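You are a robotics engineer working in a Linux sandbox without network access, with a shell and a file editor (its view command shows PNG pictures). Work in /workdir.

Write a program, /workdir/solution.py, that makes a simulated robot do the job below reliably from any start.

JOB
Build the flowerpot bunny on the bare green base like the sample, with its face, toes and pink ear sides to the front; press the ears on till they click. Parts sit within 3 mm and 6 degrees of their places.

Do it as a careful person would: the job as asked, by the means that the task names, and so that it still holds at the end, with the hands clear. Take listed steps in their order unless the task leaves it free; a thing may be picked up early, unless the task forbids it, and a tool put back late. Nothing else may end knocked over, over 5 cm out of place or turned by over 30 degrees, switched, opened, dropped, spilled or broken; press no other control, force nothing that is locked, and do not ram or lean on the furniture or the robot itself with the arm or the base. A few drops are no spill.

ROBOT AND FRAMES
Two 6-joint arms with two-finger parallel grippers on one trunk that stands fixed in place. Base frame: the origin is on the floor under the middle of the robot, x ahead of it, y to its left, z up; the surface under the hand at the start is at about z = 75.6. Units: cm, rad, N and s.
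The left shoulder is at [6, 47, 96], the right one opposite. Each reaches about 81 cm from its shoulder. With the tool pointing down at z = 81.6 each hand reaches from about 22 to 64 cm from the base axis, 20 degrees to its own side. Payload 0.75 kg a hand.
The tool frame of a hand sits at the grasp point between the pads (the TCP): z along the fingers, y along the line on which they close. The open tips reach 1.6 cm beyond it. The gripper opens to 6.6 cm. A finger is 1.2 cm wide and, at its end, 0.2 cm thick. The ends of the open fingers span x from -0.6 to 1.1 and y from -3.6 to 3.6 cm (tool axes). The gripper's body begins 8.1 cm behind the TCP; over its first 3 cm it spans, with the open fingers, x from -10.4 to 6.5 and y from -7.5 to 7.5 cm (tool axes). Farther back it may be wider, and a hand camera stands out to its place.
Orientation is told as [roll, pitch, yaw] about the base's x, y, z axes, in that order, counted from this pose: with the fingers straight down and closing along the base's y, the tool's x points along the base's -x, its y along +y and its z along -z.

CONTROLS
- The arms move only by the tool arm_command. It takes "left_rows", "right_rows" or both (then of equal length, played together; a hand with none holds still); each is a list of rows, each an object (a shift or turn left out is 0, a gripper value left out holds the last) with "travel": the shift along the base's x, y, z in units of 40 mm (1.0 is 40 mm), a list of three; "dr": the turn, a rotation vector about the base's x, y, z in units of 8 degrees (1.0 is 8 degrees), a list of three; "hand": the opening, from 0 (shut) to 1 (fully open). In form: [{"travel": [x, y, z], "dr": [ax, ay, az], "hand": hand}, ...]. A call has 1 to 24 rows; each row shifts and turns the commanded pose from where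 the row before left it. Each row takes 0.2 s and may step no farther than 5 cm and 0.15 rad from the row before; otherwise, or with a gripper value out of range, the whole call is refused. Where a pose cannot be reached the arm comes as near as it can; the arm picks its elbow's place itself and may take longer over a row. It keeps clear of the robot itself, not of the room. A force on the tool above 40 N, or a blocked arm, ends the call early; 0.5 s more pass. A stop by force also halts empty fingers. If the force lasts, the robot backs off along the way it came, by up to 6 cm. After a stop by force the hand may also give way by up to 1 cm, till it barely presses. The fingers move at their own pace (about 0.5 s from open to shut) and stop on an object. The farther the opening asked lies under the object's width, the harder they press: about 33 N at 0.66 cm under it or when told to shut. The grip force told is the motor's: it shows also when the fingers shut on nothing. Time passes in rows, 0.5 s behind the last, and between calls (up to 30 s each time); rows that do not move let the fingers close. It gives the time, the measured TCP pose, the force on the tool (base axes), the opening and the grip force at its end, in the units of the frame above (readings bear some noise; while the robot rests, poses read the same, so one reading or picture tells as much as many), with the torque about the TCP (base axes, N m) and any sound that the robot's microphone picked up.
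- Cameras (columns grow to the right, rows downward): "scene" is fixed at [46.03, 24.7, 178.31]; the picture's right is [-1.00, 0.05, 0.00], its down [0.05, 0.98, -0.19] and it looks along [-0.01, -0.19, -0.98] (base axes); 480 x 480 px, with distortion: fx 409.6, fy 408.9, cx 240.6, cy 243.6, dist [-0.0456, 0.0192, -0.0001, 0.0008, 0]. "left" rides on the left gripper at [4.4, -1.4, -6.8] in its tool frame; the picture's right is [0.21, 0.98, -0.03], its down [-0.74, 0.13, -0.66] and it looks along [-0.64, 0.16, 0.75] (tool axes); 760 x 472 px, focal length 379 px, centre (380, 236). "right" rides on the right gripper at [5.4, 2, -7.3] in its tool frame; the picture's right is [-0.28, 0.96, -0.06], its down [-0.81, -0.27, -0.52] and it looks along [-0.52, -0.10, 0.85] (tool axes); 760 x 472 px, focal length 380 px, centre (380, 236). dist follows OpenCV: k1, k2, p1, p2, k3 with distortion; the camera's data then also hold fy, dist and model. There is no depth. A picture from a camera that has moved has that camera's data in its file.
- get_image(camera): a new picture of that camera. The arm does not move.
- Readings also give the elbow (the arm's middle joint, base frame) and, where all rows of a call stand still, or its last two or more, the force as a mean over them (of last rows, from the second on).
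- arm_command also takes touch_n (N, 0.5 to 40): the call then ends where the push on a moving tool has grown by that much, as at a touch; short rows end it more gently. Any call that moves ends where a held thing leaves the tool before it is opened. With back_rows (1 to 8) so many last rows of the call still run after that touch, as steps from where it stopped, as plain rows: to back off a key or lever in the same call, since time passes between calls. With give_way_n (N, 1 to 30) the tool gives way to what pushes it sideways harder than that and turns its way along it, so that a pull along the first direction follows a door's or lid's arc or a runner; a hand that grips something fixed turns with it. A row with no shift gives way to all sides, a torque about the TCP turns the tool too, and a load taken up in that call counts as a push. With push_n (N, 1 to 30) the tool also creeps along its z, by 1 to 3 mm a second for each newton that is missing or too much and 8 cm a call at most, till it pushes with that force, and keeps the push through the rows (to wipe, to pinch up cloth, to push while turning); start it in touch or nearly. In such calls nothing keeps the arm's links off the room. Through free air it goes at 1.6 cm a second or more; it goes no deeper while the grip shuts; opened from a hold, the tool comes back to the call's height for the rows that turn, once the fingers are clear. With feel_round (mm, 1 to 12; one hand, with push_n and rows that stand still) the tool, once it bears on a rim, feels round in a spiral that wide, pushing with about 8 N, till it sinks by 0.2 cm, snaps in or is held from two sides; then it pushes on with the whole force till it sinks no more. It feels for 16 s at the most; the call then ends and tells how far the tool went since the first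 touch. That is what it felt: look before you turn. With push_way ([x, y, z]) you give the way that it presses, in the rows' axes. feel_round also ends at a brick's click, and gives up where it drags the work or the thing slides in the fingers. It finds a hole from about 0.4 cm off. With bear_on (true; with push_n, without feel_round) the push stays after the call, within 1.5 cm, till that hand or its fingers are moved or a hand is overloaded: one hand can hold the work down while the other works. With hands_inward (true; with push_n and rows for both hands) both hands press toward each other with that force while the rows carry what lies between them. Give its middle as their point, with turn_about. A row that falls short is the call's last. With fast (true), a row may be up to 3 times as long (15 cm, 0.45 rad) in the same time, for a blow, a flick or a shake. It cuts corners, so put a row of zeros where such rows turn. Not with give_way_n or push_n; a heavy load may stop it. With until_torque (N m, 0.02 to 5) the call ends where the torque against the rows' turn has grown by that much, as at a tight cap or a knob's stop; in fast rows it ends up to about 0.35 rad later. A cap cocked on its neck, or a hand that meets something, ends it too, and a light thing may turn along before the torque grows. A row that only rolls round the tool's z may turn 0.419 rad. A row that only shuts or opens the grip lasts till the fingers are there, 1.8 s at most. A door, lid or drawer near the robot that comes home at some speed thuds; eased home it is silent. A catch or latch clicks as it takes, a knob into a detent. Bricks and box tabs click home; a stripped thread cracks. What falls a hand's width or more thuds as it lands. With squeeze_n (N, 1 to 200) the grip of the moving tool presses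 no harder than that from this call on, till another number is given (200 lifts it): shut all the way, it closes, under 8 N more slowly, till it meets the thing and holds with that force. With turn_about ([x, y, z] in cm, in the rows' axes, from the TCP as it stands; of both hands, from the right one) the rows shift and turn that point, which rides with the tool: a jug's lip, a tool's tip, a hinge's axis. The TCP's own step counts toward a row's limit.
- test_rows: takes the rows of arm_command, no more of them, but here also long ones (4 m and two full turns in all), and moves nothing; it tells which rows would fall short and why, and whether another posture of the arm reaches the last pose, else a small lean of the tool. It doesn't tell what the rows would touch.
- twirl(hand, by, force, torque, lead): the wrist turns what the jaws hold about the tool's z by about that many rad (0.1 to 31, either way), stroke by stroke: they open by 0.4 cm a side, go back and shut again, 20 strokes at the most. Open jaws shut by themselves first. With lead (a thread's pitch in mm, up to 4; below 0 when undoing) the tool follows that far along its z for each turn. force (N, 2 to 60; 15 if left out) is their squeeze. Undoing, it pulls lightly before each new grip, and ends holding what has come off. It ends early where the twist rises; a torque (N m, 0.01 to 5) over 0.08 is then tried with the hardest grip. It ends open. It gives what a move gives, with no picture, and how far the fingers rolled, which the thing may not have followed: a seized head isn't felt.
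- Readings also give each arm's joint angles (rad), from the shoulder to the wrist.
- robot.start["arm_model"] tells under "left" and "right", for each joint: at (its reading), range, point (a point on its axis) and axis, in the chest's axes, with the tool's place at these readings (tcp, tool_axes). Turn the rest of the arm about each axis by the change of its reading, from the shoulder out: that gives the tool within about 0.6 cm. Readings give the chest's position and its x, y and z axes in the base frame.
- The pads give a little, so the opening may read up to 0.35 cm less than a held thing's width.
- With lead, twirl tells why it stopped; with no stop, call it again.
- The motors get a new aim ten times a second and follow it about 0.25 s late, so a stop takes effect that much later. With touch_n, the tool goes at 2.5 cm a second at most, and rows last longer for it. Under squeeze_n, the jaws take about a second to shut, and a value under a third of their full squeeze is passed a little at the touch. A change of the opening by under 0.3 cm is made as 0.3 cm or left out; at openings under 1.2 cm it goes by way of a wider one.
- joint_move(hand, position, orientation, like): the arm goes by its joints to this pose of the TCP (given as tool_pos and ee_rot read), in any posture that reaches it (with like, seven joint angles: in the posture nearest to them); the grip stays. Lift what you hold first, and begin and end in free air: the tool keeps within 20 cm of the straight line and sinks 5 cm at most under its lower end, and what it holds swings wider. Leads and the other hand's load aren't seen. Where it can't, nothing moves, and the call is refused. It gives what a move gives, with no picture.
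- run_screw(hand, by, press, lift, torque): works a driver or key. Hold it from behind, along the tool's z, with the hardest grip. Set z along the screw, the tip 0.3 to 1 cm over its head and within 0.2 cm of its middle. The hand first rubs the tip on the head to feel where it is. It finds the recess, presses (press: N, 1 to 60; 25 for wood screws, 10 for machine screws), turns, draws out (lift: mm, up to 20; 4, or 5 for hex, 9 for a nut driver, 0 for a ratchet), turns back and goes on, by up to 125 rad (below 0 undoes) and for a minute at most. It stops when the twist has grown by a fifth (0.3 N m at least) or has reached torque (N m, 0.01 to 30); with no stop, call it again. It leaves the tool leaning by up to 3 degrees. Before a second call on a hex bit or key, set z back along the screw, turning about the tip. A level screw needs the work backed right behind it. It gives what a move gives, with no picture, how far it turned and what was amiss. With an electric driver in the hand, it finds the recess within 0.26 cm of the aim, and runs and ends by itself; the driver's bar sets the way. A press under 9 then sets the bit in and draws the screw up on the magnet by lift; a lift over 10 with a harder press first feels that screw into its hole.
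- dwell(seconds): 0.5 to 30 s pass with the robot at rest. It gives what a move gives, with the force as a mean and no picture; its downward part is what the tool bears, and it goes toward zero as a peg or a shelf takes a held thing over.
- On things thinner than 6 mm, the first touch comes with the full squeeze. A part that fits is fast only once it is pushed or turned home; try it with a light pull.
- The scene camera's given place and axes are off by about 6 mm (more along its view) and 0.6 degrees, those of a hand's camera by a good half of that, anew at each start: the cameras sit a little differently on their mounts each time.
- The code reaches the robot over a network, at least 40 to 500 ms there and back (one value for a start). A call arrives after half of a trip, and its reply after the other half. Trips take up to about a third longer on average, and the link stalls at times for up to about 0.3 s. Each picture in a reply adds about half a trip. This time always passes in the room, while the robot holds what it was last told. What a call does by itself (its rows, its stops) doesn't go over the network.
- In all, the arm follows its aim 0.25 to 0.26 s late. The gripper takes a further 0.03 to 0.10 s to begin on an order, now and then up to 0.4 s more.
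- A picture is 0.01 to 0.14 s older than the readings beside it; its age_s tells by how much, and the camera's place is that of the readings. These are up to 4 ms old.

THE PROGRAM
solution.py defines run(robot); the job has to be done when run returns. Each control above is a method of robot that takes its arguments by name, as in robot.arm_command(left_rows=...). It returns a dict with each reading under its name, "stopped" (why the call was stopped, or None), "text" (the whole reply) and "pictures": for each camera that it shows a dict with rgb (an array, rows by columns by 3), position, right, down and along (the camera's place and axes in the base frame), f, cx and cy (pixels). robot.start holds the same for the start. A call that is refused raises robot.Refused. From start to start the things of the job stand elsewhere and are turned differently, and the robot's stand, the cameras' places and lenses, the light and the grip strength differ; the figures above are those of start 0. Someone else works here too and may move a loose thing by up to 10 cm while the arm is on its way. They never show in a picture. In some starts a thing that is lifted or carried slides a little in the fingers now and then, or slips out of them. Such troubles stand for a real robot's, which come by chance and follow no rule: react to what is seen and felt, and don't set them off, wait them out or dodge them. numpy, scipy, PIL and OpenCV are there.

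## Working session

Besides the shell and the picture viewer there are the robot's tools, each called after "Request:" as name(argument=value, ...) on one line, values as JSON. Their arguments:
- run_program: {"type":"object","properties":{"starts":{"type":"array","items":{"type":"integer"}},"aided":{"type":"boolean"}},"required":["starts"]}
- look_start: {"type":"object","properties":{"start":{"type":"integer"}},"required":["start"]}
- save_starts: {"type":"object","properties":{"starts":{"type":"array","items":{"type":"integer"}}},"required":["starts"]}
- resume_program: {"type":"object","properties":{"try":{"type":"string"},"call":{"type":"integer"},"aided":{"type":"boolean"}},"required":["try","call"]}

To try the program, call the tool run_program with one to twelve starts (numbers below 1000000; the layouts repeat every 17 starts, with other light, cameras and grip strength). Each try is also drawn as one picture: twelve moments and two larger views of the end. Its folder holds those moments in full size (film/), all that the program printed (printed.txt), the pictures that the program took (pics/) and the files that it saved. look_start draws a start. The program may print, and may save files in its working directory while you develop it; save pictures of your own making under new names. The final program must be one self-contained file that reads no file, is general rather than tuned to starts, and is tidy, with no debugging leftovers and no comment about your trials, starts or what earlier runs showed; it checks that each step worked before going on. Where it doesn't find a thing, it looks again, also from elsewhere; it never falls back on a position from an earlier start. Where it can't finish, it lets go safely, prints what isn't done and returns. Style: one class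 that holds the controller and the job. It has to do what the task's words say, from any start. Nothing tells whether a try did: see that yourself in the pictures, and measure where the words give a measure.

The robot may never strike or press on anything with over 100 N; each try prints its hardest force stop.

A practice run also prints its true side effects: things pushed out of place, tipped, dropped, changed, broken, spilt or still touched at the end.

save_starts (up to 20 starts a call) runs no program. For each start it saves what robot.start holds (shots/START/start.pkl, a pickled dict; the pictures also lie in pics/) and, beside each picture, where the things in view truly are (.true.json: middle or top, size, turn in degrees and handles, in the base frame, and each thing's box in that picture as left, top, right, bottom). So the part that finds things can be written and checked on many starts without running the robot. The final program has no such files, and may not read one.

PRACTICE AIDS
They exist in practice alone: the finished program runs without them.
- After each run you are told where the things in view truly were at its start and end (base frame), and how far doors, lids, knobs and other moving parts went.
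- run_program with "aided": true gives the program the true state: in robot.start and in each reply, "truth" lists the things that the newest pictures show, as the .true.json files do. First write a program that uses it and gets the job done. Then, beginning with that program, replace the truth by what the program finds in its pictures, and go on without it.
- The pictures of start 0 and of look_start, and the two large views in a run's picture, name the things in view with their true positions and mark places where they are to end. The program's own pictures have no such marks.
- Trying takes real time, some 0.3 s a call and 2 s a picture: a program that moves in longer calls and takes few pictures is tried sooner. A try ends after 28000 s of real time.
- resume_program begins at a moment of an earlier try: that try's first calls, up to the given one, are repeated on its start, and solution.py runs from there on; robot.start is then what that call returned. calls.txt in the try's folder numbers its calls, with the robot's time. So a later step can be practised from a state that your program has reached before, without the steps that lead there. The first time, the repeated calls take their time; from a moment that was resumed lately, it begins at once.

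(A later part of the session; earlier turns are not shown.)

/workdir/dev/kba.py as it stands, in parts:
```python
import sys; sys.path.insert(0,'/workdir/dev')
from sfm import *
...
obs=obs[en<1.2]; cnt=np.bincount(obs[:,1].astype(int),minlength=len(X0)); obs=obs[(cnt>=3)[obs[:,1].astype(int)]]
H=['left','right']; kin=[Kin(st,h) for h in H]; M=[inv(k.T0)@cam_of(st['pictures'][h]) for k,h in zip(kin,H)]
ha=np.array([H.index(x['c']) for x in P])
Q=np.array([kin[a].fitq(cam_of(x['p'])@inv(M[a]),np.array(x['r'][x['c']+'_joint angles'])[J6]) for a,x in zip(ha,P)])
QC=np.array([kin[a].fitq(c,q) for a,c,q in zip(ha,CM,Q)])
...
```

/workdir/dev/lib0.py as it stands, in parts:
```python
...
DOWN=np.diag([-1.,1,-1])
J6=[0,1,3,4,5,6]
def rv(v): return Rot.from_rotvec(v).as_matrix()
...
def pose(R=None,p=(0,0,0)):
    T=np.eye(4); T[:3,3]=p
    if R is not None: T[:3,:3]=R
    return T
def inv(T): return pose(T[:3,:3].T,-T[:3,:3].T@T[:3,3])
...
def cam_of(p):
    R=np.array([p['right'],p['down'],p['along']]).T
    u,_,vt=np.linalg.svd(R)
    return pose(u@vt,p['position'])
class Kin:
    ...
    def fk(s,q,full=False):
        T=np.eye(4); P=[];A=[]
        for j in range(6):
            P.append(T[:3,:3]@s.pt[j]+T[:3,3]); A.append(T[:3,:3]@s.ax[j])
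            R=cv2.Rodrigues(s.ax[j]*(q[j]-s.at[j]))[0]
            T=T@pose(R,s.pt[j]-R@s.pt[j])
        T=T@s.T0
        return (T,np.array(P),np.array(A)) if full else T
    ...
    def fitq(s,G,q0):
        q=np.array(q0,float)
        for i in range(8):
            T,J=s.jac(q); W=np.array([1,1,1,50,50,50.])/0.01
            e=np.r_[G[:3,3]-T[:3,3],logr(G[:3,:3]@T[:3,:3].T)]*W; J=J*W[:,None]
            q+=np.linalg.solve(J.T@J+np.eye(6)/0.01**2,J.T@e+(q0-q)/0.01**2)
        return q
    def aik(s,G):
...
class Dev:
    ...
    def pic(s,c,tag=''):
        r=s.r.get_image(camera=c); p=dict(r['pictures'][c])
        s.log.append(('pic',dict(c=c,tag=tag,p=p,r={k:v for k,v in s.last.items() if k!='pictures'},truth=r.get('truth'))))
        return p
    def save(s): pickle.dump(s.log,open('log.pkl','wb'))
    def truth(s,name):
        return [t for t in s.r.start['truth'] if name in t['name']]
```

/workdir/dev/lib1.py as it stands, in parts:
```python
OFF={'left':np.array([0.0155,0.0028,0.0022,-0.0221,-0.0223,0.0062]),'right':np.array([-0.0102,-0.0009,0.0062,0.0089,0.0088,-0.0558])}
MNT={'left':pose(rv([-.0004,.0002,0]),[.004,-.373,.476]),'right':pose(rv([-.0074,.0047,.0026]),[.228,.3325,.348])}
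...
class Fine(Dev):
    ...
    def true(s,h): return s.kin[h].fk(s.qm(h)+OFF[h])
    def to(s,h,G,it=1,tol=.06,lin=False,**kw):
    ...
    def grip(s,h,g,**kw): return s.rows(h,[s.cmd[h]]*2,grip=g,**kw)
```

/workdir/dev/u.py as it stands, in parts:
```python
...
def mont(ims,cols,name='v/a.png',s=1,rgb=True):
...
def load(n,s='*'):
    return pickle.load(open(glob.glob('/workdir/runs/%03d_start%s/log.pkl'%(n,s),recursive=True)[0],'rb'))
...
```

Request:
run_program(starts=[16], aided=true)

```text
start 16: the program crashed; ended at 383 s after 201 calls; force stops 0; side effects: none; picture: runs/011_start16/film.png
truly, at the start (base frame, cm): green plaster base middle [46.2, 12.0, 81.3], turned -86.0 degrees; wooden bunny paw middle [32.2, 8.9, 77.4], turned -126.0 degrees; wooden bunny paw middle [32.1, 4.2, 77.4], turned -118.0 degrees; flowered clay pot middle [36.9, 37.3, 79.2], turned -13.0 degrees; blue pleated ruff middle [44.0, -8.7, 77.1], turned 85.0 degrees; wooden bunny head middle [46.0, 24.3, 79.0], turned 180.0 degrees; wooden carrot ornament middle [46.2, 1.0, 77.4], turned 49.0 degrees; wooden bunny ear middle [35.9, -0.5, 81.0], turned -88.0 degrees; wooden bunny ear middle [35.8, -4.3, 81.0], turned 54.0 degrees; drying peg holder middle [34.5, -4.0, 77.8], turned -109.0 degrees; sample flowerpot bunny middle [39.7, -21.1, 86.1], turned -96.0 degrees; wooden gift tag middle [55.9, 4.2, 76.9], turned -15.0 degrees; rubber stamp middle [52.0, -14.1, 79.1], turned -61.0 degrees; ink pad middle [60.8, -6.7, 77.6], turned -132.0 degrees; small paintbrush middle [66.4, 4.2, 77.1], turned -28.0 degrees; soap pump middle [64.9, 16.8, 78.2], turned 86.0 degrees
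truly, at the end (base frame, cm): green plaster base middle [46.2, 12.0, 81.3], turned -86.0 degrees; wooden bunny paw middle [32.4, 9.0, 77.4], turned -126.0 degrees; wooden bunny paw middle [32.1, 4.2, 77.4], turned -118.0 degrees; flowered clay pot middle [37.0, 37.2, 79.2], turned -12.0 degrees; blue pleated ruff middle [44.0, -8.7, 77.1], turned 85.0 degrees; wooden bunny head middle [45.8, 24.2, 79.0], turned -178.0 degrees; wooden carrot ornament middle [46.2, 1.0, 77.4], turned 49.0 degrees; drying peg holder middle [34.5, -4.0, 77.8], turned -109.0 degrees; wooden gift tag middle [55.9, 4.2, 76.9], turned -15.0 degrees; rubber stamp middle [52.0, -14.1, 79.1], turned -61.0 degrees; sample flowerpot bunny middle [39.7, -21.1, 86.1], turned -96.0 degrees; ink pad middle [60.8, -6.7, 77.6], turned -132.0 degrees; small paintbrush middle [66.4, 4.2, 77.1], turned -28.0 degrees; ink pad lid middle [66.5, -11.9, 77.0], turned to 180.0 degrees (shut 0.0, open 180.0); soap pump middle [64.9, 16.8, 78.2], turned 86.0 degrees; wide paintbrush middle [71.4, 9.8, 77.1], turned -15.0 degrees
truly, parts that move: soap pump plunger slides from 0 (shut) to 12 (open) mm: -0 at the start, -0 to -0 on the way, -0 at the end; top drawer unit drawer slides from 0 (shut) to 455 (open) mm: 0 at the start, 0 to 0 on the way, 0 at the end; ink pad lid turns from 0 (shut) to 180 (open) degrees: 180 at the start, 180 to 180 on the way, 180 at the end
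0.08 -0.04]
unreachable left [ 38.05   6.27 110.21] None
unreachable left [ 38.05   6.27 110.21] None
[('left hand out of reach, approached as far as the arm can', 'row 12 (row 12: the arm would meet the other arm; short by 1.5 cm and 0.017 rad)')]
[('left hand out of reach, approached as far as the arm can', 'row 1 (row 1: the arm would meet the other arm; short by 1.9 cm and 0.017 rad)')]
[('left hand out of reach, approached as far as the arm can', 'row 1 (row 1: the arm would meet the other arm; short by 2.8 cm and 0.017 rad)')]
[('left hand out of reach, approached as far as the arm can', 'row 1 (row 1: the arm would meet the other arm; short by 2.9 cm and 0.017 rad)')]
ear None
w 0.0 16.7 [ 4.38  4.87 13.81]
[('left hand out of reach, approached as far as the arm can', 'row 1 (row 1: the arm would meet the other arm; short by 1.6 cm and 0.017 rad)')]
unreachable left [ 38.05   6.27 112.06] None
unreachable left [ 38.05   6.27 112.06] None
[('left hand out of reach, approached as far as the arm can', 'row 15 (row 15: the arm would meet the other arm; short by 0.5 cm and 0.035 rad)')]
[('left hand out of reach, approached as far as the arm can', 'row 3 (row 3: the arm would meet the other arm; short by 0.5 cm and 0.0 rad)')]
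Traceback (most recent call last):
  File "solution.py", line 169, in run
    d.to(h,up(14)); d.to(h,up(1.2),4,lin=True); d.to(h,up(.1),2,lin=True); d.grip(h,op); d.to(h,up(14),lin=True)
                    ~~~~^^^^^^^^^^^^^^^^^^^^^^
  File "solution.py", line 142, in to
    print([ (a,b) for a,b in s.last.items() if 'reach' in a]); s.jm(h,k.fk(s.qm(h)+s.bias[h])); return
                                                               ~~~~^^^^^^^^^^^^^^^^^^^^^^^^^^^
  File "solution.py", line 78, in jm
    s.last=s.r.joint_move(hand=h,position=list(map(float,T[:3,3])),orientation=list(map(float,Rot.from_matrix(T[:3,:3]@DOWN).as_euler('xyz'))))
           ~~~~~~~~~~~~~~^^^^^^^^^^^^^^^^^^^^^^^^^^^^^^^^^^^^^^^^^^^^^^^^^^^^^^^^^^^^^^^^^^^^^^^^^^^^^^^^^^^^^^^^^^^^^^^^^^^^^^^^^^^^^^^^^^^^^^
Refused: it found no way there; nothing moved
```

```bash
cd /workdir && grep -v "out of reach\|unreach" runs/011_start16/printed.txt | head -9; python3 -c "
import sys; sys.path.insert(0,'dev')
from u import *
L=load(11)
P=[x for t,x in L if t=='pic' and x['c']!='scene' and ('show' in x['tag'] or 'lifted' in x['tag'])]
mont([x['p']['rgb'][:400,130:630] for x in P],6,s=0.62)
"
```

```text
(array([ 0.14,  0.14, -0.58]), 1)
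show [ 37.35   3.27 109.31]
clay pot (array([-0.01,  0.01,  0.02]), 1)
w 5.04 10.0 [-0.17 -0.   -0.15]
head (array([-0.01, -0.01, -0.02]), 3)
w 4.75 9.8 [ 0.02 -0.01  0.01]
paw (array([-0.07, -0.03, -0.04]), 5)
w 2.24 9.3 [ 0.   -0.08 -0.04]
ear None
```

View /workdir/v/a.png

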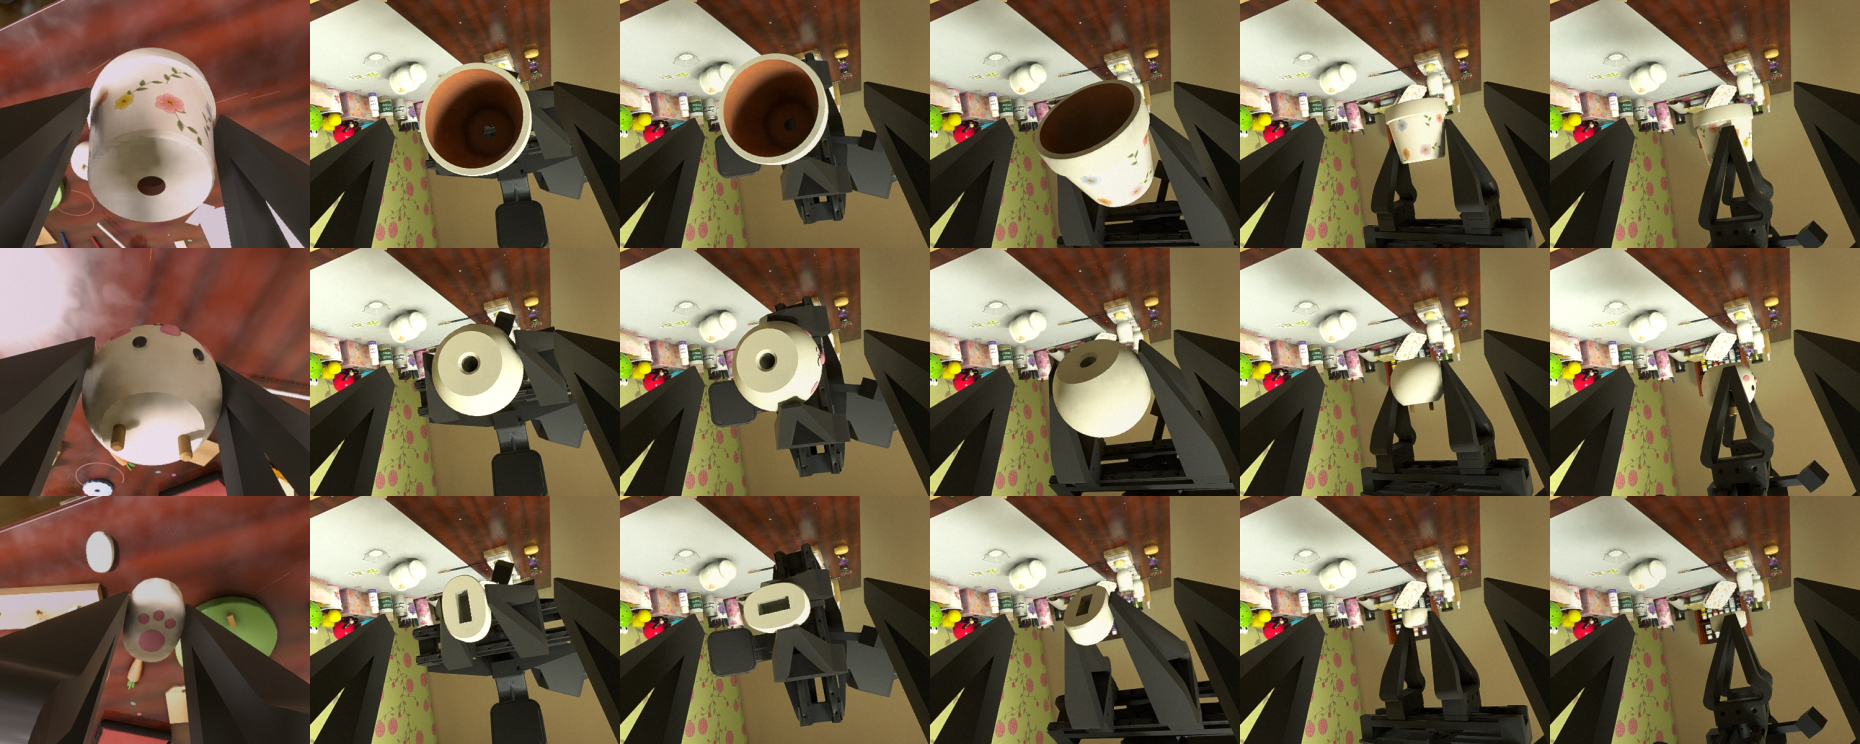

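```bash
cd /workdir && cat > dev/e1.py <<'EOF'
def run(robot):
    np.set_printoptions(precision=2,suppress=True,linewidth=200)
    d=Fine(robot); z0=76.7
    def ori(az,tilt,roll=0): return rv([0,0,np.radians(az)])@rv([0,-np.radians(tilt),0])@rv([0,0,np.radians(roll)])@DOWN
    d.to('left',pose(ori(-40,0),[36,30,100]))
    see=pose(ori(75,50),[36,0,112]); away=pose(ori(60,30),[30,-25,112])
    C=see@d.mount['right']@MNT['right']
    show=(C@[0,-2.,12.5,1])[:3]
    d.to('right',away)
    jobs=[('ear',0,-88,0,5.5,.45),('carrot',0,-41,20,1.8,.5),('ruff',0,-56,30,1.8,1)]
    for name,i,az,tilt,z,op in jobs:
        d.pic('scene'); tr=[t for t in d.log[-1][1]['truth'] if name in t['name']] or d.truth(name)
        t=max(tr,key=lambda t:t['centre'][1]); h='left'
        G=pose(ori(az,tilt),[*t['centre'][:2],z0+z]); up=lambda a:pose(None,[0,0,a])@G
        d.to(h,up(14),grip=op); d.to(h,up(5),2,lin=True); d.pic(h,name+' above')
        if name=='ruff': break
        d.to(h,up(1),1,lin=True)
        print(name,d.to(h,G,6,lin=True)); d.pic(h,name+' at')
        r=d.grip(h,0,squeeze_n=12); print('w',r['left_grip_width'],r['left_finger_force'],(d.true(h)-G)[:3,3]); d.pic(h,name+' shut')
        d.to(h,up(1),lin=True); d.to(h,up(2),lin=True); d.to(h,up(14),lin=True); d.pic(h,name+' lifted')
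        d.to('left',pose(ori(-40,0),[36,30,100])); d.to('right',see,2)
        for a,tl,ro,back in((-100,85,0,2),(-100,85,90,2),(-90,45,0,2),(-90,45,90,2),(-90,45,-90,2)):
            R=ori(a,tl,ro); S=pose(R,show-R[:,2]*back)
            d.to(h,pose(None,[2,8,0])@S); d.to(h,S,2); d.pic('right',name+' show')
            d.to(h,pose(None,[2,8,0])@S)
        d.pic(h,name+' after'); d.to('left',pose(ori(-40,0),[36,30,100])); d.to('right',away)
        d.to(h,up(14)); d.to(h,up(1.2),6,lin=True); d.to(h,up(.1),2,lin=True); d.grip(h,op); d.to(h,up(14),lin=True)
        d.to('left',pose(ori(-40,0),[30,45,100]))
        d.save()
    d.to(h,up(14),lin=True); d.to('left',pose(ori(-40,0),[36,30,100])); d.to('right',see,2)
    for tl,ro in((0,0),(0,90),(0,-90),(0,45),(85,-85)):
        d.to('left',pose(ori(-15+ro,tl),show+([4,22,-14] if not tl else [3,10,-4])),grip=1); d.pic('right','gripper')
    d.grip('left',0); d.pic('right','gripper')
    d.to('left',pose(ori(-105,0),show+[4,22,-14])); d.pic('right','gripper')
    for g in(0,.25,.5,.75,1):
        d.grip('right',g); d.pic('right','fingers')
    d.to('right',away)
    for az,tl,p in((10,20,[30,-22,99]),(50,20,[33,-31,99]),(90,20,[41,-33,99]),(10,0,[29,-22,93])):
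        d.to('right',pose(ori(az,tl),p),2); d.pic('right','sample')
    d.save()
EOF
cat dev/lib0.py dev/lib1.py dev/e1.py > solution.py
```

```text
(no output)
```

Request:
run_program(starts=[16], aided=true)

```text
start 16: the program ran to its end; ended at 429 s after 198 calls; force stops 0; side effects: none; picture: runs/012_start16/film.png
truly, at the start (base frame, cm): green plaster base middle [46.2, 12.0, 81.3], turned -86.0 degrees; wooden bunny paw middle [32.2, 8.9, 77.4], turned -126.0 degrees; wooden bunny paw middle [32.1, 4.2, 77.4], turned -118.0 degrees; flowered clay pot middle [36.9, 37.3, 79.2], turned -13.0 degrees; blue pleated ruff middle [44.0, -8.7, 77.1], turned 85.0 degrees; wooden bunny head middle [46.0, 24.3, 79.0], turned 180.0 degrees; wooden carrot ornament middle [46.2, 1.0, 77.4], turned 49.0 degrees; wooden bunny ear middle [35.9, -0.5, 81.0], turned -88.0 degrees; wooden bunny ear middle [35.8, -4.3, 81.0], turned 54.0 degrees; drying peg holder middle [34.5, -4.0, 77.8], turned -109.0 degrees; sample flowerpot bunny middle [39.7, -21.1, 86.1], turned -96.0 degrees; wooden gift tag middle [55.9, 4.2, 76.9], turned -15.0 degrees; rubber stamp middle [52.0, -14.1, 79.1], turned -61.0 degrees; ink pad middle [60.8, -6.7, 77.6], turned -132.0 degrees; small paintbrush middle [66.4, 4.2, 77.1], turned -28.0 degrees; soap pump middle [64.9, 16.8, 78.2], turned 86.0 degrees
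truly, at the end (base frame, cm): green plaster base middle [46.2, 12.0, 81.3], turned -86.0 degrees; wooden bunny paw middle [32.2, 8.9, 77.4], turned -126.0 degrees; wooden bunny paw middle [32.1, 4.2, 77.4], turned -118.0 degrees; flowered clay pot middle [36.9, 37.3, 79.2], turned -13.0 degrees; blue pleated ruff middle [44.0, -8.7, 77.1], turned 85.0 degrees; wooden bunny head middle [46.0, 24.3, 79.0], turned 180.0 degrees; wooden carrot ornament middle [46.3, 0.9, 77.4], turned 48.0 degrees; wooden bunny ear middle [35.9, -0.5, 81.0], turned -88.0 degrees; wooden bunny ear middle [35.8, -4.2, 81.0], turned 54.0 degrees; sample flowerpot bunny middle [39.7, -21.1, 86.1], turned -96.0 degrees; drying peg holder middle [34.5, -4.0, 77.8], turned -109.0 degrees; rubber stamp middle [52.0, -14.1, 79.1], turned -61.0 degrees; wooden gift tag middle [55.9, 4.2, 76.9], turned -15.0 degrees; soap pump middle [64.9, 16.8, 78.2], turned 86.0 degrees; wooden plaque middle [62.2, -23.8, 77.1], turned -112.0 degrees; ink pad middle [60.8, -6.7, 77.6], turned -132.0 degrees
truly, parts that move: ink pad lid turns from 0 (shut) to 180 (open) degrees: 180 at the start, 180 to 180 on the way, 180 at the end; soap pump plunger slides from 0 (shut) to 12 (open) mm: -0 at the start, -0 to -0 on the way, -0 at the end
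ear (array([-0.14,  0.04, -0.1 ]), 5)
w 0.86 20.3 [-0.08  0.11 -0.1 ]
carrot (array([ 0.13,  0.19, -0.01]), 5)
w 1.35 9.7 [-0.02  0.19 -0.1 ]
```

```bash
cd /workdir && rm v/a.png; python3 -c "
import sys; sys.path.insert(0,'dev')
from u import *
L=load(12)
P=[x for t,x in L if t=='pic' and x['c']!='scene' and any(k in x['tag'] for k in('show','lifted','gripper','sample','ruff'))]
mont([x['p']['rgb'][:,130:630] for x in P],6,s=0.62)
"
```

```text
(no output)
```

View /workdir/v/a.png

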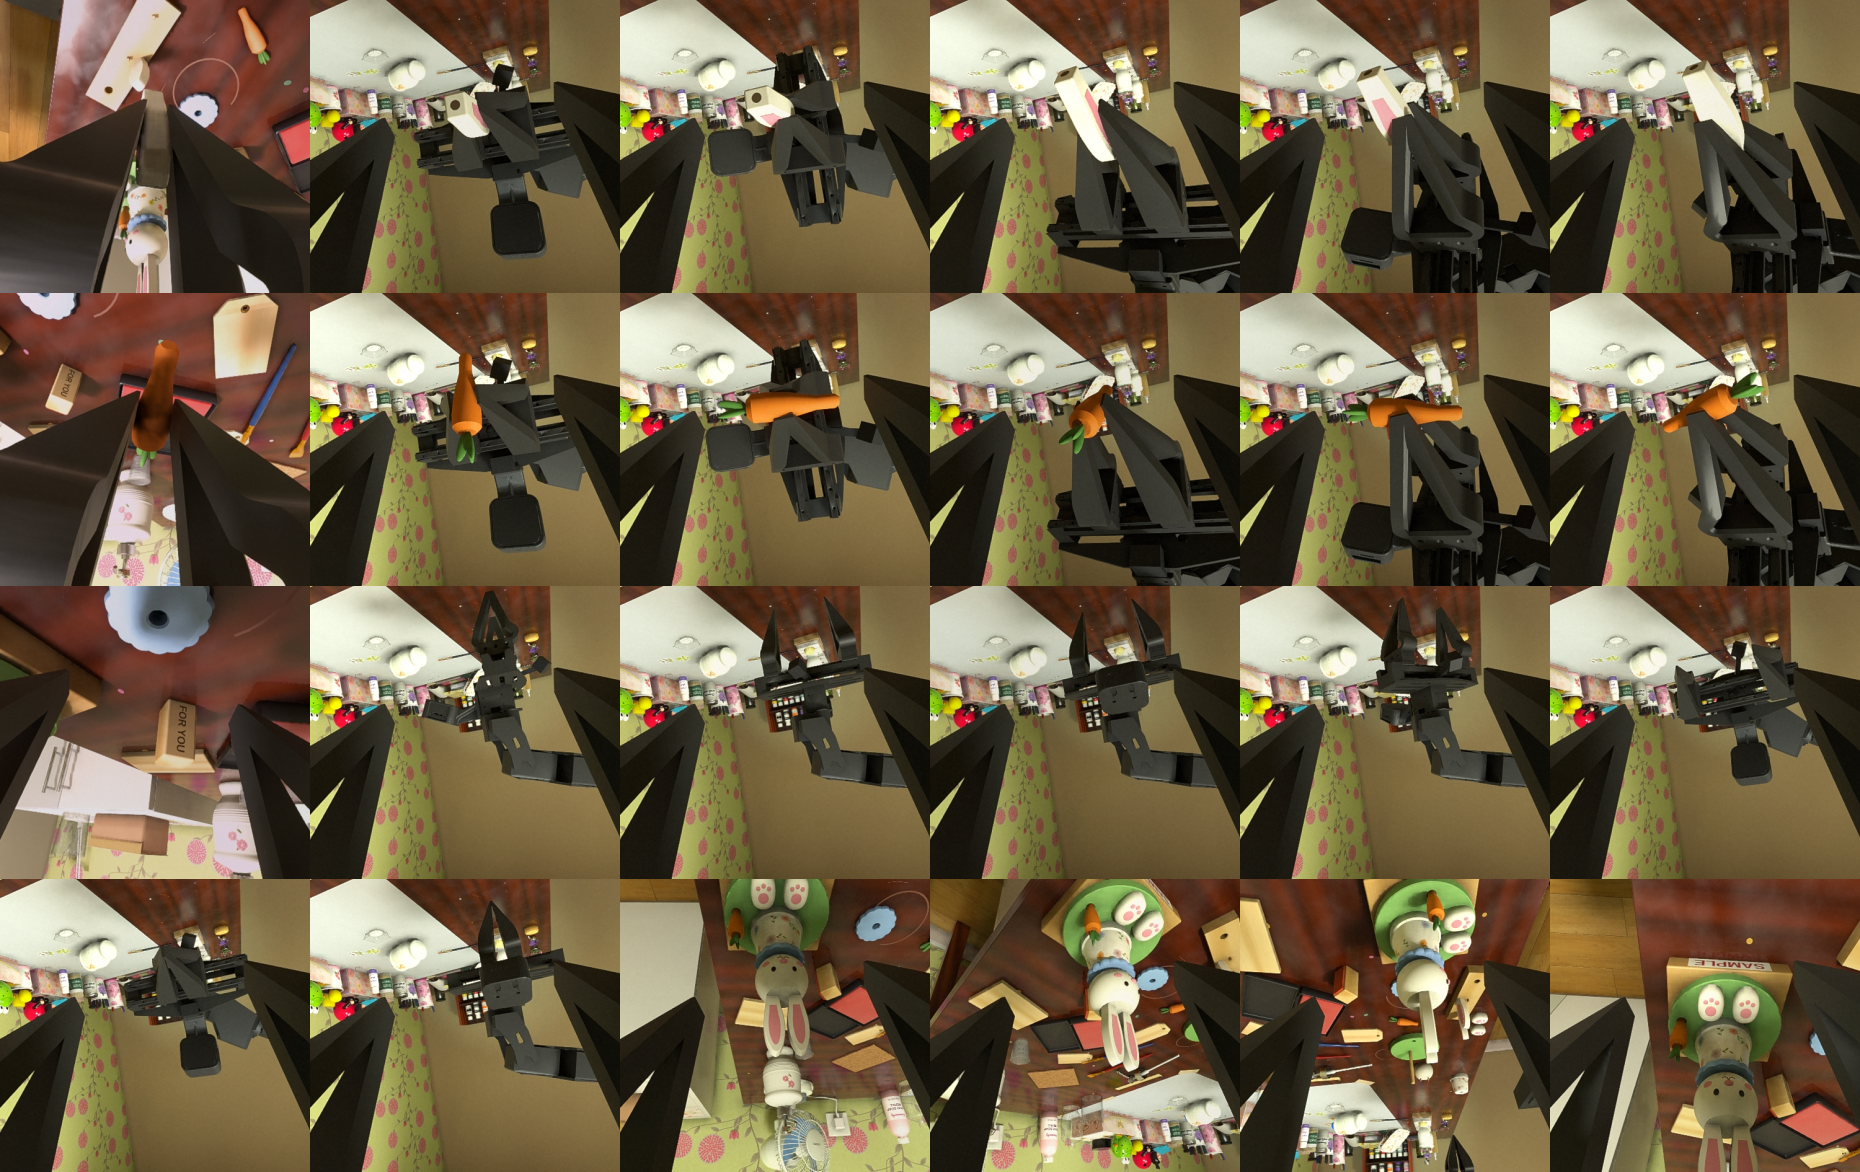

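```bash
cd /workdir
cat > dev/meas.py <<'EOF'
import sys; sys.path.insert(0,'/workdir/dev')
from u import *; from lib0 import *
exec(open('/workdir/dev/lib1.py').read())
np.set_printoptions(precision=3,suppress=True,linewidth=200)
def views(n):
    L=load(n); st=L[0][1]; kin={h:Kin(st,h) for h in OFF}; M={h:inv(kin[h].T0)@cam_of(st['pictures'][h]) for h in kin}; o=[]
    for t,x in L:
        if t=='pic' and x['c']!='scene':
            h=x['c']; T={}
            for g in kin:
                f=Fine.__new__(Fine); f.kin=kin; f.last=x['r']; T[g]=f.true(g)
            q=kin[h].fitq(cam_of(x['p'])@inv(M[h]),np.array(x['r'][h+'_joint angles'])[J6]); T[h]=kin[h].fk(q+OFF[h])
            o.append(dict(rgb=x['p']['rgb'],C=T[h]@M[h]@MNT[h],f=x['p']['f'],T=T,tag=x['tag'],h=h,r=x['r']))
    return o,st
def rect(v,T,o,ex,ey,half,px=400,grid=.5,label=''):
    hx,hy=half if np.ndim(half) else (half,half); s=px/2/max(hx,hy); W,H=int(2*hx*s),int(2*hy*s)
    ex,ey,o=[np.array(a,float) for a in(ex,ey,o)]
    A=np.vstack([np.c_[ex/s,-ey/s,o-ex*hx+ey*hy],[0,0,1]])
    K=np.array([[v['f'],0,379.5],[0,v['f'],235.5],[0,0,1]])
    im=cv2.warpPerspective(v['rgb'],K@(inv(v['C'])@T)[:3]@A,(W,H),flags=cv2.WARP_INVERSE_MAP|cv2.INTER_CUBIC)
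    for x in np.arange(-20,20.1,grid):
        for y in np.arange(-20,20.1,grid):
            cv2.circle(im,(int(round((x+hx)*s)),int(round((hy-y)*s))),2 if abs(x)+abs(y)<1e-6 else 1,(255,0,0) if abs(x*y)<1e-6 else (0,120,255),-1)
    return cv2.putText(im,label,(4,14),0,.5,(255,0,255),1)
def obj(x,y,yaw,z=76.7): return pose(rv([0,0,np.radians(yaw)]),[x,y,z])
X,Y,Z=np.eye(3)
def held(V,name,T0):
    s=[v for v in V if v['tag']==name+' shut'][0]; G=inv(s['T']['left'])@T0; G[1,3]=0
    return [(v,v['T']['left']@G) for v in V if v['tag'] in(name+' lifted',name+' show')]
EOF
cat > /tmp/a.py <<'EOF'
import sys; sys.path.insert(0,'/workdir/dev')
from meas import *
A,st=views(11); B,_=views(12); S,_=views(6)
pot=held(A,'clay pot',obj(36.9,37.3,-13)); head=held(A,'head',obj(46,24.3,180)); paw=held(A,'paw',obj(32.2,8.9,-126)); ear=held(B,'ear',obj(35.9,-.5,-88,78.25))
car=held(B,'carrot',obj(46.2,1,49,77.4)@pose(rv([np.radians(84.4),0,0])))
base=obj(37.7,17.4,-83)
ims=[rect(*pot[0],[0,0,4.95],X,Y,2.2,label='pot top'),rect(*pot[2],[0,0,4.6],X,Y,2.2,label='pot in'),rect(*head[1],[0,0,0],X,Y,2.2,label='head bot'),rect(*head[0],[0,0,3.7],X,Y,2.2,label='head top'),
rect(*paw[2],[0,0,0],X,Y,2.2,label='paw bot'),rect(*paw[0],[0,0,1.4],X,Y,2.2,label='paw top'),rect(*ear[1],[0,0,0],X,Y,1.1,label='ear bot'),rect(*car[2],[0,0,0],X,Z,3.3,label='carrot'),
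rect(S[67],base,[0,0,1.2],X,Y,6,grid=1,label='base'),rect([v for v in B if 'ruff' in v['tag']][0],obj(44,-8.7,85),[0,0,.88],X,Y,2.75,label='ruff'),rect(S[43],obj(34.5,-4,-109),[0,0,1.55],X,Y,6.6,grid=1,label='holder'),rect([v for v in B if 'sample' in v['tag']][0],obj(39.7,-21.1,-96),[0,1.1,16],X,Z,3.3,label='ears')]
mont(ims,4)
EOF
python3 /tmp/a.py
```

```text
(no output)
```

View /workdir/v/a.png

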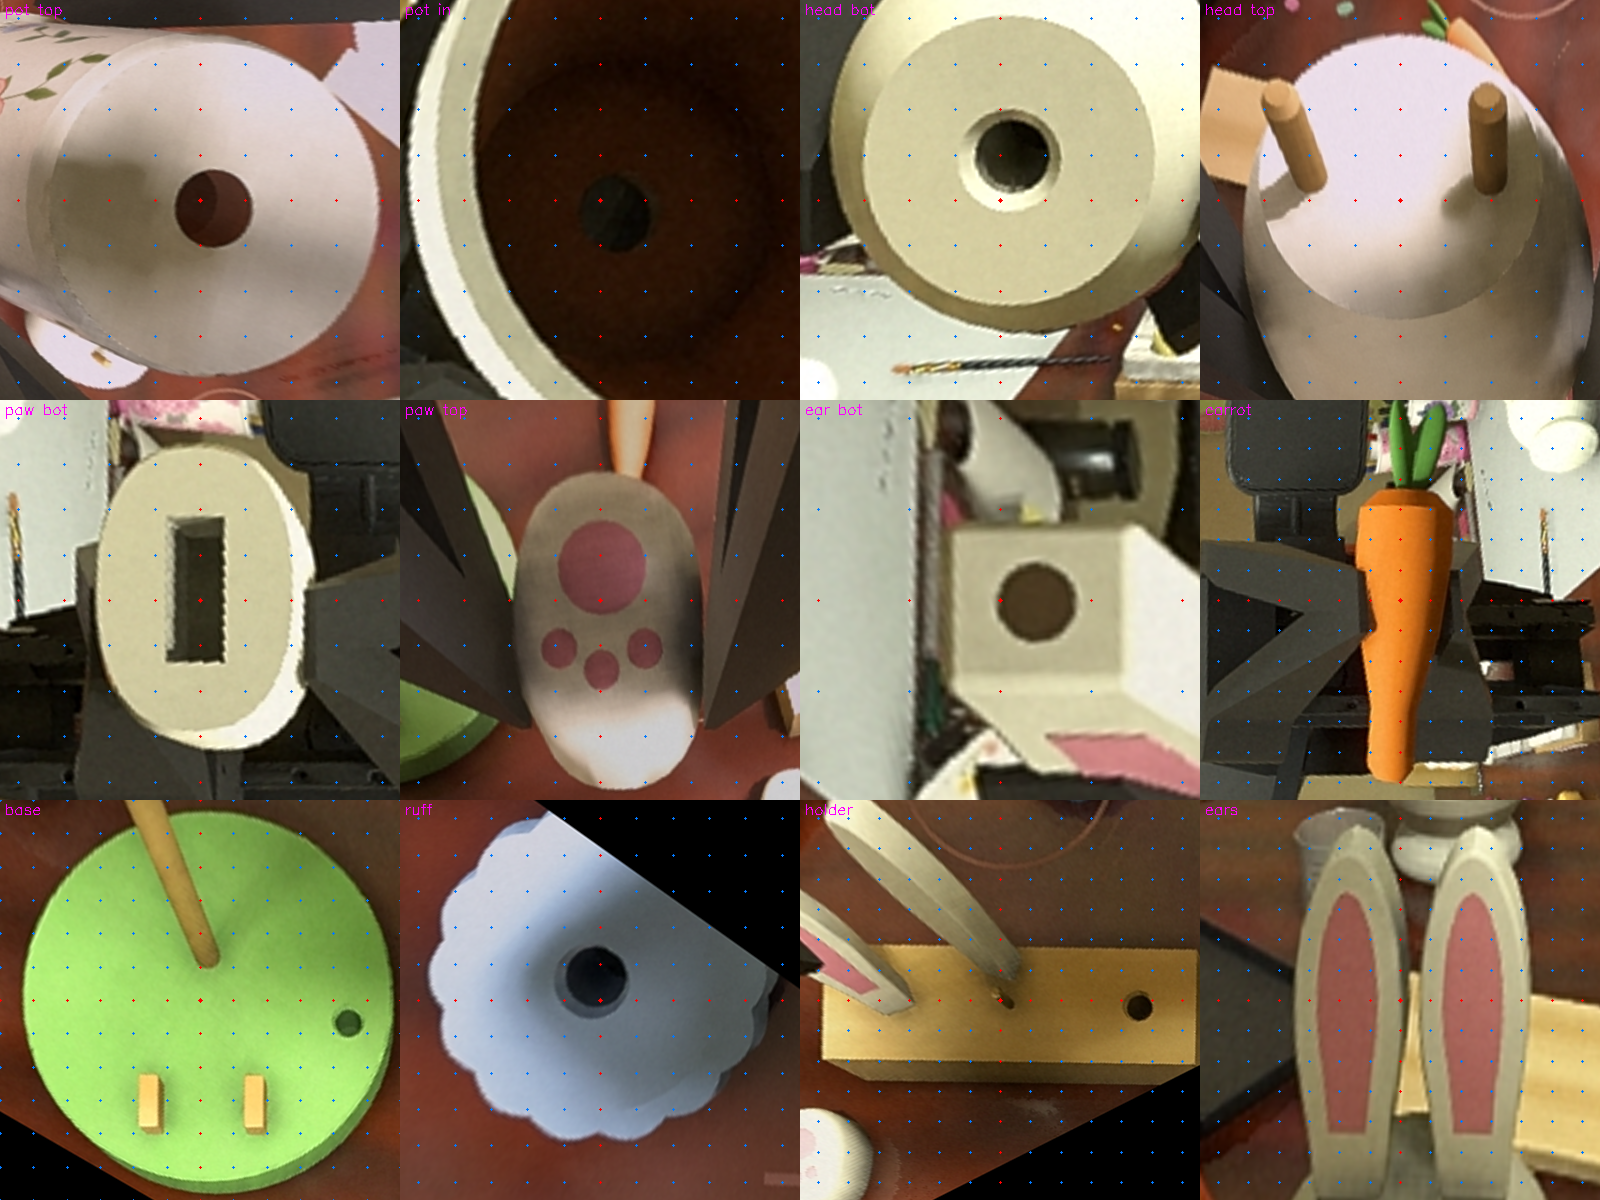

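```bash
cd /workdir && cat > /tmp/a.py <<'EOF'
import sys; sys.path.insert(0,'/workdir/dev')
from meas import *
A,st=views(11); B,_=views(12)
g=[v for v in B if v['tag']=='gripper']; s=[v for v in A if 'show' in v['tag']]
for v in g+s[13:15]: print((inv(v['T']['left'])@v['C'])[:3,3],v['r']['left_grip_width'])
def br(v): return dict(v,rgb=(255*(v['rgb']/255.)**.55).astype(np.uint8))
R=lambda v,o,ex,ey,half,gr:rect(br(v),v['T']['left'],o,ex,ey,half,px=520,grid=gr)
ims=[R(g[0],[0,0,-10],X,Z,13,2),R(g[1],[0,0,-10],Y,Z,13,2),R(g[4],[0,0,-10],X,Y,13,2),R(s[14],[0,-1.1*0+1.1*np.sign((inv(s[14]['T']['left'])@s[14]['C'])[1,3]),-3],X,Z,5.2,1),R(s[13],[0,0,-3],Y,Z,5.2,1),R(g[6],[0,0,-3],Y,Z,5.2,1)]
mont(ims,3)
EOF
python3 /tmp/a.py
```

```text
[ -0.118 -34.667 -16.51 ] 6.6
[ 34.537   0.108 -16.631] 6.6
[-34.471  -0.06  -16.357] 6.6
[ 24.401 -24.378 -16.772] 6.6
[-8.528 -4.217 21.988] 6.6
[-8.809 -4.327 22.   ] 0.03
[-34.745  -0.069 -16.199] 0.03
[-20.661 -11.225  -1.815] 2.24
[  3.583 -23.378  -1.703] 2.24
```

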